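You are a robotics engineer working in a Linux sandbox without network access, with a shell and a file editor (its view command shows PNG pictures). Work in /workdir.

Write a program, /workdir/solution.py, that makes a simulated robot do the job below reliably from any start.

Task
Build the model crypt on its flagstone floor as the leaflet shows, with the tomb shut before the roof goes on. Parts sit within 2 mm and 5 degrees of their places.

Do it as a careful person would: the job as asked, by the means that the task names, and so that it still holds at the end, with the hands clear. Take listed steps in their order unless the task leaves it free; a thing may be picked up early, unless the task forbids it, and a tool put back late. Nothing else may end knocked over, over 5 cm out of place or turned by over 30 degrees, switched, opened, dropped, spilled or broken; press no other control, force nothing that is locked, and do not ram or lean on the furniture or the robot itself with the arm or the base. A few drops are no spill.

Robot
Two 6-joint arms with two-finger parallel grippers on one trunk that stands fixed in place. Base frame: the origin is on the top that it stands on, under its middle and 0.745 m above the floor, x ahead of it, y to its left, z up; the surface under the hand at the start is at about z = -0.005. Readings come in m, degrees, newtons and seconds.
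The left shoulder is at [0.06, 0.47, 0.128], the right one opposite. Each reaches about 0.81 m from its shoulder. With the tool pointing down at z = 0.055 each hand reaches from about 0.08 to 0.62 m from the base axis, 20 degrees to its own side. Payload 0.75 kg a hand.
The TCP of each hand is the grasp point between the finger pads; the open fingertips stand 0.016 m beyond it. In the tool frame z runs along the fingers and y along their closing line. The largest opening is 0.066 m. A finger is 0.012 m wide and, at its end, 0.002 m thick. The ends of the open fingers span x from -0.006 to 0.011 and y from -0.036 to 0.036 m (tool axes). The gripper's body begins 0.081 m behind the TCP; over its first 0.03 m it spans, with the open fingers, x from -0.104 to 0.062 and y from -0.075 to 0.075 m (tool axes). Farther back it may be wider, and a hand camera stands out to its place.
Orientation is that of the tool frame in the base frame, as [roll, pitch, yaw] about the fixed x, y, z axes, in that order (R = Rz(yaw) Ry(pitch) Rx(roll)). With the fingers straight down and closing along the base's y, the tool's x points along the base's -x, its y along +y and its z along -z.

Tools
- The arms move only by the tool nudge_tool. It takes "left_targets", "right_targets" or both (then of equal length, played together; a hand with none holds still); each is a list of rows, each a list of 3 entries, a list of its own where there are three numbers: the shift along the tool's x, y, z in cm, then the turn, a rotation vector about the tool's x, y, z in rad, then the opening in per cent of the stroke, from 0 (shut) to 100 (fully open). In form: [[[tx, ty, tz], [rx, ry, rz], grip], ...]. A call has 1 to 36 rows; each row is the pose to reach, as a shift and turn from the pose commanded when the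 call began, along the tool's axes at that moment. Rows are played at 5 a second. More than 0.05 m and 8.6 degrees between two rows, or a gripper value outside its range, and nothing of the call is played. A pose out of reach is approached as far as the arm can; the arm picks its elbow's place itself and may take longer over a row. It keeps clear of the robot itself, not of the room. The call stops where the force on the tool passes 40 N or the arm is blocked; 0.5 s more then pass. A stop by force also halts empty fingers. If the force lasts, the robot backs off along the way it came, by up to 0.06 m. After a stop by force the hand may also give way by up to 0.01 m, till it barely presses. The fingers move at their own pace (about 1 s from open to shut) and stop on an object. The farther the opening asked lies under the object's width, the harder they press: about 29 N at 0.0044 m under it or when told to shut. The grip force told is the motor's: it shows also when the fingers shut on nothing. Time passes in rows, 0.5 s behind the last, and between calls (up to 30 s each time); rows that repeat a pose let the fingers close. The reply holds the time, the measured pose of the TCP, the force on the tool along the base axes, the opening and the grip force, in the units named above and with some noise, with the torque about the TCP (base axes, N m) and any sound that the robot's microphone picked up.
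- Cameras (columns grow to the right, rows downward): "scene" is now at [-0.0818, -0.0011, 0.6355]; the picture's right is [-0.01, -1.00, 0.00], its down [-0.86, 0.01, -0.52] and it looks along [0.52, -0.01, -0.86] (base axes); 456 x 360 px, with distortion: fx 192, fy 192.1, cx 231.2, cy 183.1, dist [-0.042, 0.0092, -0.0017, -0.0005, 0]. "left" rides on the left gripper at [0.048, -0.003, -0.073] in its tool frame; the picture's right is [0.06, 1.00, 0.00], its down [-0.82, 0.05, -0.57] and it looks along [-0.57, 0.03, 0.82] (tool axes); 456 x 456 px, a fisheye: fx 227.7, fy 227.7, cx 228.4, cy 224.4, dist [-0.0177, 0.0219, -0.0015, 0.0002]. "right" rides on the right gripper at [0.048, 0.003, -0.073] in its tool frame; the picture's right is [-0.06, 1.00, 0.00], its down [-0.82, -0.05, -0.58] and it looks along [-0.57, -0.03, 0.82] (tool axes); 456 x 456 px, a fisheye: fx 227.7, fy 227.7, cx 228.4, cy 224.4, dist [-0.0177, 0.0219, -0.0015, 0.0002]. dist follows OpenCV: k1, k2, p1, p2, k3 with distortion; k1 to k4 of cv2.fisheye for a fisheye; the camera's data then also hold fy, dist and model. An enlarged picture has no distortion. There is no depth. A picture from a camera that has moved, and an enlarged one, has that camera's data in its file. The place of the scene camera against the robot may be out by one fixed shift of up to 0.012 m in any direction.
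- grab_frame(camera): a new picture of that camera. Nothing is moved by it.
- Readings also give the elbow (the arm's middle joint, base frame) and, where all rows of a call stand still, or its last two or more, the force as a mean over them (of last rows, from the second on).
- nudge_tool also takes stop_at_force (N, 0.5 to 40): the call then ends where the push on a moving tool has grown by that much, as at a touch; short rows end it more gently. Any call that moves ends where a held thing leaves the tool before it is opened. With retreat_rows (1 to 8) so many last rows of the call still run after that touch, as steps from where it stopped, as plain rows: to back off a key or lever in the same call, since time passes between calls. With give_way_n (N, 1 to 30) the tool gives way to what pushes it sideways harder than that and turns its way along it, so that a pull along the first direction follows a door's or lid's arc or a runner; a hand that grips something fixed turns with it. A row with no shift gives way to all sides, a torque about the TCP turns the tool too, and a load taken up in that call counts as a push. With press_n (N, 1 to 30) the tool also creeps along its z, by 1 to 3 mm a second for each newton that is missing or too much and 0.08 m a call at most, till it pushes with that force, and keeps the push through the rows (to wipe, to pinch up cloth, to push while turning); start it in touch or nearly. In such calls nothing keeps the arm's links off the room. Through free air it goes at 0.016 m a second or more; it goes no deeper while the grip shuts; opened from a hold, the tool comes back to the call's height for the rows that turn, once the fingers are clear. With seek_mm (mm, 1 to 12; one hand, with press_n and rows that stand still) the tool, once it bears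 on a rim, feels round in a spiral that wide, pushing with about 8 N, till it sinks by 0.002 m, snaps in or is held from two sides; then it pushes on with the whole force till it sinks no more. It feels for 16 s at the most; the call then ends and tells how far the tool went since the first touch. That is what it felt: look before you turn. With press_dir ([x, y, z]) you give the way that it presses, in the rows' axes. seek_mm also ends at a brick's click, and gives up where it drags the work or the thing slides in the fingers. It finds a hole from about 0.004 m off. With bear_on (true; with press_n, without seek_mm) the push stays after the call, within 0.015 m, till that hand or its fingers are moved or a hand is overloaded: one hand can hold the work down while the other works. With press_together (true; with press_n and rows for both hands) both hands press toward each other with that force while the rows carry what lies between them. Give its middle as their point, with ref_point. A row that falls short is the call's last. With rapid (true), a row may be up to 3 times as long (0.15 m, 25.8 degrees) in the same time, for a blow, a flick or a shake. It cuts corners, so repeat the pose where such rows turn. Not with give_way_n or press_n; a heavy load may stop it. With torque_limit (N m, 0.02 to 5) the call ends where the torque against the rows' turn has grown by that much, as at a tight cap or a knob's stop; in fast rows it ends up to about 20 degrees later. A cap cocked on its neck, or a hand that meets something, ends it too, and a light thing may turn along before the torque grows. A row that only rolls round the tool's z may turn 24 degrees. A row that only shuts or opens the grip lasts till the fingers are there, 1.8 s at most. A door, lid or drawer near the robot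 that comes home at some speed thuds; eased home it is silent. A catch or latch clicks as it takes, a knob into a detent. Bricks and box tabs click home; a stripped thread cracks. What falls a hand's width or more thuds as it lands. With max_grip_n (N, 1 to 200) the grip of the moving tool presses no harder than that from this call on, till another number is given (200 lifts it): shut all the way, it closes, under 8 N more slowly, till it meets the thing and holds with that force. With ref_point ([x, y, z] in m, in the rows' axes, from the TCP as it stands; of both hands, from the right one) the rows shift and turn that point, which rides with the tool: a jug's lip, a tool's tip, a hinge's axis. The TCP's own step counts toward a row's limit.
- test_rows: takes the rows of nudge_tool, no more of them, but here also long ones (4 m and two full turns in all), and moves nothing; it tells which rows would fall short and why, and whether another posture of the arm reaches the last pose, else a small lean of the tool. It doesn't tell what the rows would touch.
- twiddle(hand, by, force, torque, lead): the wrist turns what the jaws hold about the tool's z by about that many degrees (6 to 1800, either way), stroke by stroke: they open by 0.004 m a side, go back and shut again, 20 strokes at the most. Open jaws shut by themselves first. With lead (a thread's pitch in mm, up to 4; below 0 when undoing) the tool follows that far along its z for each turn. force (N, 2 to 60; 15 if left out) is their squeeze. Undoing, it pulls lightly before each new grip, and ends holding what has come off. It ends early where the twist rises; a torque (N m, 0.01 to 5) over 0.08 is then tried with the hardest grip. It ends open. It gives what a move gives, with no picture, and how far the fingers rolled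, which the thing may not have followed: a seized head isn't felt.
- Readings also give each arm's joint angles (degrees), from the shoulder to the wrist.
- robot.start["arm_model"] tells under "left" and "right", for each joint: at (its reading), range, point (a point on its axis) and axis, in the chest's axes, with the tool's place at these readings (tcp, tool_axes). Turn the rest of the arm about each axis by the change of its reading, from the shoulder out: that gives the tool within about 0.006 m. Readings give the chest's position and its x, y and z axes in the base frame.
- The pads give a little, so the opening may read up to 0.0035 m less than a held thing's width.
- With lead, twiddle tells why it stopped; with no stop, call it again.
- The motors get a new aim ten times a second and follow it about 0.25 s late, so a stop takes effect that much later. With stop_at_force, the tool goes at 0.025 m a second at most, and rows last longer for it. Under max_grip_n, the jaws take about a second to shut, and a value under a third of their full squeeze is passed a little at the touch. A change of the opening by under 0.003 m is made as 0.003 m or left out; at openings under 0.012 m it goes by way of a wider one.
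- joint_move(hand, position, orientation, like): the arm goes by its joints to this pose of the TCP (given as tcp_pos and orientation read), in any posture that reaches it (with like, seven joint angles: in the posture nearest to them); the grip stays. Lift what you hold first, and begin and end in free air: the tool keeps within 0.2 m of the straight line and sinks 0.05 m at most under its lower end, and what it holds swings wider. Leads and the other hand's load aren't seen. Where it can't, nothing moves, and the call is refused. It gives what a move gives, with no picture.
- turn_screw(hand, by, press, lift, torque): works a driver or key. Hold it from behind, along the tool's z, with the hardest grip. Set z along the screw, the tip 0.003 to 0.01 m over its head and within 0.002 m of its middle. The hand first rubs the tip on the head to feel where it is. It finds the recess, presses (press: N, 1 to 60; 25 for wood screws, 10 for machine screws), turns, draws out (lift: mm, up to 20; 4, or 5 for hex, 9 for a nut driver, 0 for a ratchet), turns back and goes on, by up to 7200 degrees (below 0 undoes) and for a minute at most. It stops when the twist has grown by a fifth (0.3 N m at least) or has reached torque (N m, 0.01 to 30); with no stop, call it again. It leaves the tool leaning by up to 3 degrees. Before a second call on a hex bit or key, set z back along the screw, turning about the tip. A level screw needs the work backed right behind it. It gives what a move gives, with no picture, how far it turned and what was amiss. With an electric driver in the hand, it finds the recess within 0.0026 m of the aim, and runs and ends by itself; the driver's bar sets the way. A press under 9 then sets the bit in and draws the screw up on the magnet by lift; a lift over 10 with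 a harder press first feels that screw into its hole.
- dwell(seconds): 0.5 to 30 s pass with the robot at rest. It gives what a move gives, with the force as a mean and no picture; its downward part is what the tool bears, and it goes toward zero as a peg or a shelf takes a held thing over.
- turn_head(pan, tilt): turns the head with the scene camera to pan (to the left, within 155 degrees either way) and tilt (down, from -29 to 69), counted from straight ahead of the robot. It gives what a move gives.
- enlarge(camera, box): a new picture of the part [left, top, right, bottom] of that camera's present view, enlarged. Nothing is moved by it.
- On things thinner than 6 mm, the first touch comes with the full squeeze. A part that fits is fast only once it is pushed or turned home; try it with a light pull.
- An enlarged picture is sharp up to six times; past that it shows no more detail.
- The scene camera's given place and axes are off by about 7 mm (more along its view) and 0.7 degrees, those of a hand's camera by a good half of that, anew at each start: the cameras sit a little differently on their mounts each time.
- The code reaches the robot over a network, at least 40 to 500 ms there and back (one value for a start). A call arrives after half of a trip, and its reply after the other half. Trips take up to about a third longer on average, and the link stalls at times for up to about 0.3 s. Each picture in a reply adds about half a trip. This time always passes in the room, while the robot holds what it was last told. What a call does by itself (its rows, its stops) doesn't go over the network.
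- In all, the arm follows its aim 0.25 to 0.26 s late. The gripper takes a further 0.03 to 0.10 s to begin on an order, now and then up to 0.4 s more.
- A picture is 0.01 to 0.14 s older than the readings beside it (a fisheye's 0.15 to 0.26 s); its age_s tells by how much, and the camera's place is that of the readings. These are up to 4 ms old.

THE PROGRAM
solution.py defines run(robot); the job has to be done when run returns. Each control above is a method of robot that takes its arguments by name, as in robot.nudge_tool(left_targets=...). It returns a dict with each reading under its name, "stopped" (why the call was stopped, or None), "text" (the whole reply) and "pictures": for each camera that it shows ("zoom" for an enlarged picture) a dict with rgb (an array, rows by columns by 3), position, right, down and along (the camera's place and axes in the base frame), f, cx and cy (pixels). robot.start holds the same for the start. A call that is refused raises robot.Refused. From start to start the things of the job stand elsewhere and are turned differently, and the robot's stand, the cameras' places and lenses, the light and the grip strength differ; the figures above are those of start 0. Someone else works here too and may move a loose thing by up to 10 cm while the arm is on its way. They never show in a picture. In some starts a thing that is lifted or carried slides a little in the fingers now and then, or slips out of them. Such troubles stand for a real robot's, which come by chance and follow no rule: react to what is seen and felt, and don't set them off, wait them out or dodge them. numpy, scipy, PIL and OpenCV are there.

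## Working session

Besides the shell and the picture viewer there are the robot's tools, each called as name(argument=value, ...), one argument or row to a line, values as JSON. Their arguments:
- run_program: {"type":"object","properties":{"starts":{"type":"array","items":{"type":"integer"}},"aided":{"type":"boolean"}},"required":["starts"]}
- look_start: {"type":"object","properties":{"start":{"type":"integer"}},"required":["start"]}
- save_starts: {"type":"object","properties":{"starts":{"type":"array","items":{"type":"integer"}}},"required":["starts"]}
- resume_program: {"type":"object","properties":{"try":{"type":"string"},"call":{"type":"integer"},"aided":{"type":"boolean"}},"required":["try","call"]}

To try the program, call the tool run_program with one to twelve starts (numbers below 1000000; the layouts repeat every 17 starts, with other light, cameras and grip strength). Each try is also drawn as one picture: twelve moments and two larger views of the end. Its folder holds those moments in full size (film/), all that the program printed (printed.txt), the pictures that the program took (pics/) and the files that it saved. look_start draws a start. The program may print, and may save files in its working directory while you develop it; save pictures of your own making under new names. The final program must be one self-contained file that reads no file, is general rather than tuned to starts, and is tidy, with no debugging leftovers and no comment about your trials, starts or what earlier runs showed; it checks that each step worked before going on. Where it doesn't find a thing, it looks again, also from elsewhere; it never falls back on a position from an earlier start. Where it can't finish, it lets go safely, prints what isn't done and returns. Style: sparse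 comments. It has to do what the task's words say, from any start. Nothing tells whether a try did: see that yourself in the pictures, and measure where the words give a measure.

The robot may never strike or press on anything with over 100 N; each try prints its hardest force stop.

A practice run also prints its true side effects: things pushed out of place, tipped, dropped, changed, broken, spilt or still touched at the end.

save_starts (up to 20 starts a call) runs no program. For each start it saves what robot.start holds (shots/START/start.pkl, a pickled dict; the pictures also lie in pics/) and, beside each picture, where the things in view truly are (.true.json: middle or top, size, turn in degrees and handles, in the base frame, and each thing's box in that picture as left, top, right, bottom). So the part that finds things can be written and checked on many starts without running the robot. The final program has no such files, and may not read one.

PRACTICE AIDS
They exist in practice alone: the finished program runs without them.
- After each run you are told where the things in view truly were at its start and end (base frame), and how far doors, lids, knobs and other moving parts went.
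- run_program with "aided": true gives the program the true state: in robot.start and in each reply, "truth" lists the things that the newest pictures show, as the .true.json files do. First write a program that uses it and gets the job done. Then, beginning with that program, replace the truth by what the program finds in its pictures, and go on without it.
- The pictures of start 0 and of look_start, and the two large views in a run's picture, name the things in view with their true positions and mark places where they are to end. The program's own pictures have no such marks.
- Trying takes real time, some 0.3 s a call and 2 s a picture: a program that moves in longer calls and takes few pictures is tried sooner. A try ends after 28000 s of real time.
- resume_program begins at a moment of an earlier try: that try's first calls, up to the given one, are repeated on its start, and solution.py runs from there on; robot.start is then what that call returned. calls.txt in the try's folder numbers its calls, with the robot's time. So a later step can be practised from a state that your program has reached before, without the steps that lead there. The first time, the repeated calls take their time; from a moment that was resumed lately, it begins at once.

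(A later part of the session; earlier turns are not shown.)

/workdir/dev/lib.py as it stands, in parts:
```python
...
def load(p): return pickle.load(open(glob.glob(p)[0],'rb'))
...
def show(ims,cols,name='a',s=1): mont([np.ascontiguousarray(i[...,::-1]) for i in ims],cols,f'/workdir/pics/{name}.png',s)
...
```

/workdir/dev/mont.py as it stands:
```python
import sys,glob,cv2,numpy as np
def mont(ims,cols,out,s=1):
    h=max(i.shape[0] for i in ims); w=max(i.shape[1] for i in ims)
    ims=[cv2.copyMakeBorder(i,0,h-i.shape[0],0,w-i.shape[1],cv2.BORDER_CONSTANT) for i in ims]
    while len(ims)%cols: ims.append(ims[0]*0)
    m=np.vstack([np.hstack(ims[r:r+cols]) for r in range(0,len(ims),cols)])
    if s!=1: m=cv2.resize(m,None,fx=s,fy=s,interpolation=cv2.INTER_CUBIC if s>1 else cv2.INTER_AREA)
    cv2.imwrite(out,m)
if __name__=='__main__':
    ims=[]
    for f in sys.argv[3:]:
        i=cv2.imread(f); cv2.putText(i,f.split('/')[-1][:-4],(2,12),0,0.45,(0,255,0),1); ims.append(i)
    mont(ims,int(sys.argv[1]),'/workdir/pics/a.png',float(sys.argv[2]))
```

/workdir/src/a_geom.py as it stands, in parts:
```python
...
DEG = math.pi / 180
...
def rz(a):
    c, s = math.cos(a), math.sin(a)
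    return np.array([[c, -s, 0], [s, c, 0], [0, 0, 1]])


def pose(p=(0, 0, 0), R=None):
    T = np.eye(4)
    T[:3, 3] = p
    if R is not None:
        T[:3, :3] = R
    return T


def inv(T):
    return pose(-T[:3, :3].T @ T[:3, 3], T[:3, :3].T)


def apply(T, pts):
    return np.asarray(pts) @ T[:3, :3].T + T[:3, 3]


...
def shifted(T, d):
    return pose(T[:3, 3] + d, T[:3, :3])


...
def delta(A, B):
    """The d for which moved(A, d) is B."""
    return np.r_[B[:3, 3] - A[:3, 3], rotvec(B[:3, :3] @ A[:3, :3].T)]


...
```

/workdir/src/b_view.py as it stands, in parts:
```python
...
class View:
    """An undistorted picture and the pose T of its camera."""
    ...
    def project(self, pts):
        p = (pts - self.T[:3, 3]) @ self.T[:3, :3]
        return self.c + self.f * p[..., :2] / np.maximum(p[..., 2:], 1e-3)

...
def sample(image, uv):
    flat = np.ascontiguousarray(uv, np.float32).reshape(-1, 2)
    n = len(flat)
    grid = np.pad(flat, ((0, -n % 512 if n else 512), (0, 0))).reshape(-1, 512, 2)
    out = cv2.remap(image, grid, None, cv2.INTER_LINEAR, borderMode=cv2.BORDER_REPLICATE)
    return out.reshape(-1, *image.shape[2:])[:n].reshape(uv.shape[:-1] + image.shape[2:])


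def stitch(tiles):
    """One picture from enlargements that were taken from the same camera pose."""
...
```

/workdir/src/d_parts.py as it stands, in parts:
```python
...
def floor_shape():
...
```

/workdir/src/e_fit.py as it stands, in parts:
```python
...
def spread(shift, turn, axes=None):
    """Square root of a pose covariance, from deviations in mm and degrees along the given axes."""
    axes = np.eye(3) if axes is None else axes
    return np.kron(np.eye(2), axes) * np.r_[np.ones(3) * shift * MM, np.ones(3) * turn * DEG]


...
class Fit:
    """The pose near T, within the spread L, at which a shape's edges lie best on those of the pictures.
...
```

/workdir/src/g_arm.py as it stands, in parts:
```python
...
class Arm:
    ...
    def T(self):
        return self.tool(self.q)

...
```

View /workdir/pics/a.png

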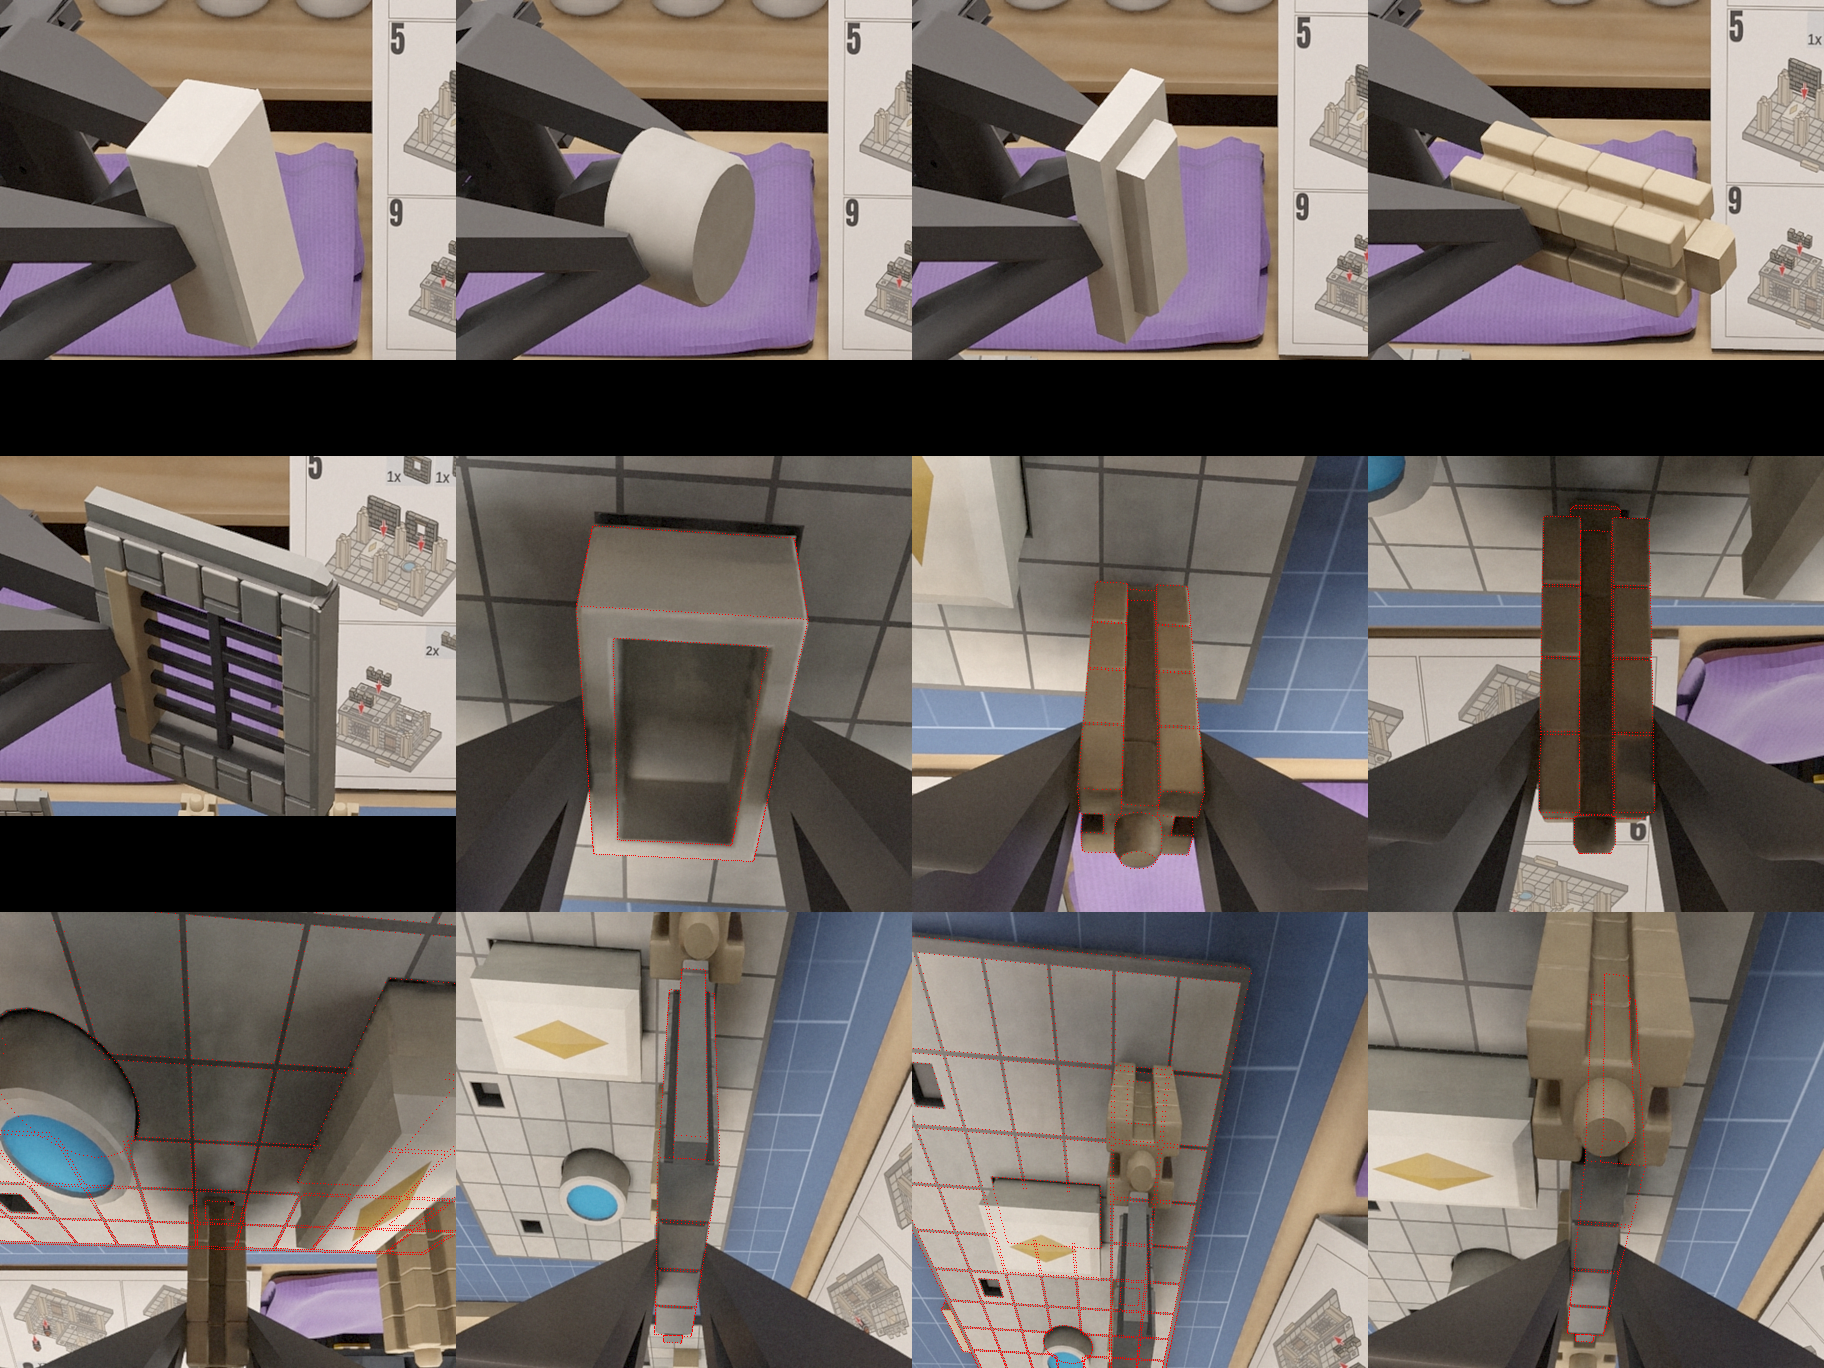

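```bash
cd /workdir/dev && rm -f ../pics/a.png
cat > t1.py <<'EOF'
from lib import *
fs=sorted(glob.glob('../runs/01[01]_start*/o.pkl'))+sorted(glob.glob('../runs/008_start*/o.pkl'))
D=[]; F=floor_shape(); ims=[]
for f in fs:
    d=load(f); p=stitch(d['tiles']); v=View(p); t=d['truth'][0]; T=pose(t['centre'],rz(t['yaw']*DEG))@pose([0,.005,.008])
    fit=max((Fit(F,shifted(T,[a,b,0]),spread(7,1),[(v,())]) for a in (-.018,0,.018) for b in (-.018,0,.018)),key=lambda f:f.score)
    fit=Fit(F,fit.T,spread(20,2),[(v,())],False)
    D.append(dict(name=f.split('start')[1][:-6],pic=p,truth=d['truth'],C=fit.T@inv(T),wide=d.get('wide')))
    s=v.soft; u=np.log((s[...,0]+8)/(s[...,2]+8))
    mat=np.median(s[u<-.25],0); wood=np.median(s[u>.25],0); st=np.median(sample(s,v.project(apply(fit.T,np.random.uniform(-1,1,(300,3))*[.1,.06,0]))),0)
    g=np.sqrt(mat*wood)
    print(D[-1]['name'],'%.2f'%fit.score,(delta(T,fit.T)/U).round(1),g.round(),mat/g,st/g,'%.1f'%v.grain)
    if D[-1]['name'] in ('116','114'):
        l=np.log(s/g+.1); u=l[...,0]-l[...,2]; w=l[...,1]-(l[...,0]+l[...,2])/2
        ims+=[v.rgb[:800],cv2.applyColorMap(np.clip(128+u*160,0,255).astype(np.uint8),cv2.COLORMAP_TURBO)[:800,:,::-1]]
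pickle.dump(D,open('ov.pkl','wb')); show(ims,2,s=.56)
EOF
python3 t1.py
```

```text
102 0.72 [-2.3 -2.2  7.7  0.3 -0.1 -0.5] [118. 124. 125.] [0.66 0.79 1.04] [1.37 1.29 1.2 ] 1.8
103 0.63 [-5.  -0.2 -6.8  0.1  0.7  0.7] [115. 120. 123.] [0.66 0.8  1.06] [1.4  1.33 1.24] 2.2
104 0.65 [-0.2  0.1 17.1  0.3 -0.5  0.6] [140. 142. 144.] [0.66 0.8  1.07] [1.4  1.33 1.25] 1.8
105 0.73 [  4.7 -10.    7.   -0.2   0.1  -0.2] [132. 132. 134.] [0.65 0.79 1.03] [1.36 1.29 1.21] 2.3
106 0.70 [ 0.7  4.8  9.8  0.2 -0.4  0.4] [120. 115. 111.] [0.66 0.8  1.07] [1.41 1.34 1.25] 1.9
107 0.74 [-0.3  1.4 -1.4 -0.2 -0.1  0.2] [117. 117. 118.] [0.65 0.78 1.04] [1.41 1.34 1.24] 2.1
108 0.73 [-0.7  7.1  2.5  0.7 -0.1 -0.4] [116. 122. 125.] [0.65 0.79 1.05] [1.39 1.31 1.23] 2.5
109 0.80 [-0.8 13.8  7.3  0.3  0.   0.9] [130. 136. 139.] [0.66 0.8  1.04] [1.43 1.34 1.25] 2.5
110 0.70 [-0.4  4.6 -3.7  0.4  0.3  0.2] [122. 125. 127.] [0.65 0.79 1.04] [1.36 1.29 1.2 ] 2.0
111 0.71 [11.7 21.2 -5.9  0.4 -0.3  0.6] [110. 118. 127.] [0.65 0.8  1.08] [1.45 1.37 1.28] 2.3
112 0.77 [-6.6 -7.8  6.7 -0.1 -0.3  0.3] [127. 123. 120.] [0.65 0.79 1.05] [1.48 1.39 1.3 ] 2.0
113 0.82 [  2.3 -13.1   4.5  -0.2   0.1   0.3] [122. 120. 121.] [0.66 0.79 1.03] [1.37 1.3  1.21] 1.9
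114 0.72 [ 9.2  1.   9.4 -0.2 -0.5  0. ] [124. 124. 121.] [0.67 0.8  1.05] [1.31 1.25 1.16] 2.5
115 0.83 [ 7.9 -2.7  7.3 -0.3 -0.5 -0.8] [119. 119. 120.] [0.64 0.78 1.04] [1.4  1.32 1.22] 2.1
116 0.76 [11.2 -9.7  2.3 -0.  -0.6  0.1] [130. 132. 133.] [0.65 0.79 1.04] [1.4  1.32 1.23] 1.8
117 0.83 [14.9 -8.1 -3.1 -0.5 -0.2 -0.3] [117. 125. 130.] [0.64 0.78 1.04] [1.4  1.31 1.22] 1.9
118 0.70 [13.2 -2.8 -9.4 -0.7 -0.   0.1] [112. 112. 111.] [0.64 0.78 1.05] [1.46 1.39 1.29] 1.8
20 0.61 [-2.   6.2  2.7  0.1  0.   0.5] [ 90. 100. 102.] [0.81 1.02 1.45] [1.67 1.67 1.67] 2.4
21 0.75 [ 5.3  4.6  3.5  0.2 -0.3  0.5] [137. 135. 133.] [0.66 0.79 1.04] [1.37 1.3  1.21] 1.9
27 0.69 [-7.6  1.6 15.7  0.4  0.   0.6] [112. 107. 103.] [0.65 0.79 1.05] [1.42 1.35 1.26] 2.2
30 0.72 [10.5  3.4  0.7 -0.4 -0.4 -0.1] [126. 127. 128.] [0.66 0.8  1.05] [1.4  1.32 1.23] 2.2
31 0.79 [-9.8 -3.2  1.1 -0.1  1.   0.6] [112. 118. 121.] [0.65 0.79 1.03] [1.36 1.28 1.19] 1.9
```

View /workdir/pics/a.png

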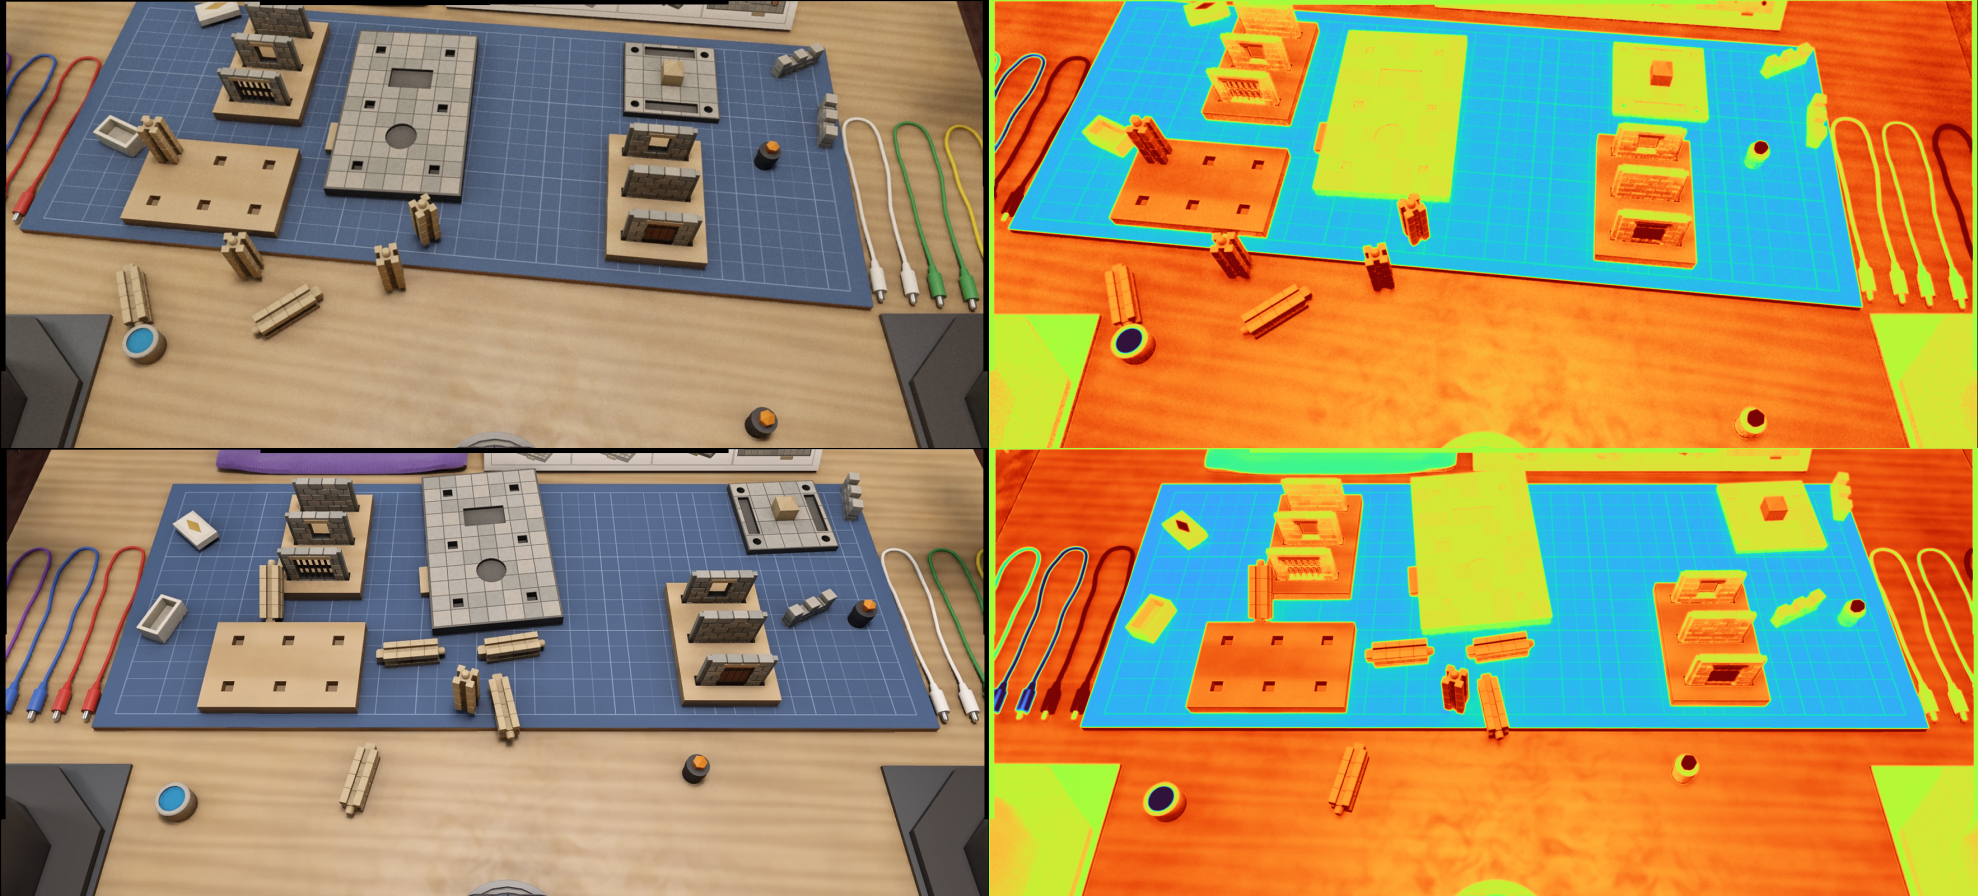

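```bash
cd /workdir/dev && rm -f ../pics/a.png; cat > t1.py <<'EOF'
from lib import *
D=load('ov.pkl')
show([d['pic']['rgb'][:900,:1800] for d in D if d['name'] in ('20','105','104','111','112','109')],2,s=.5)
EOF
python3 t1.py
```

```text
(no output)
```

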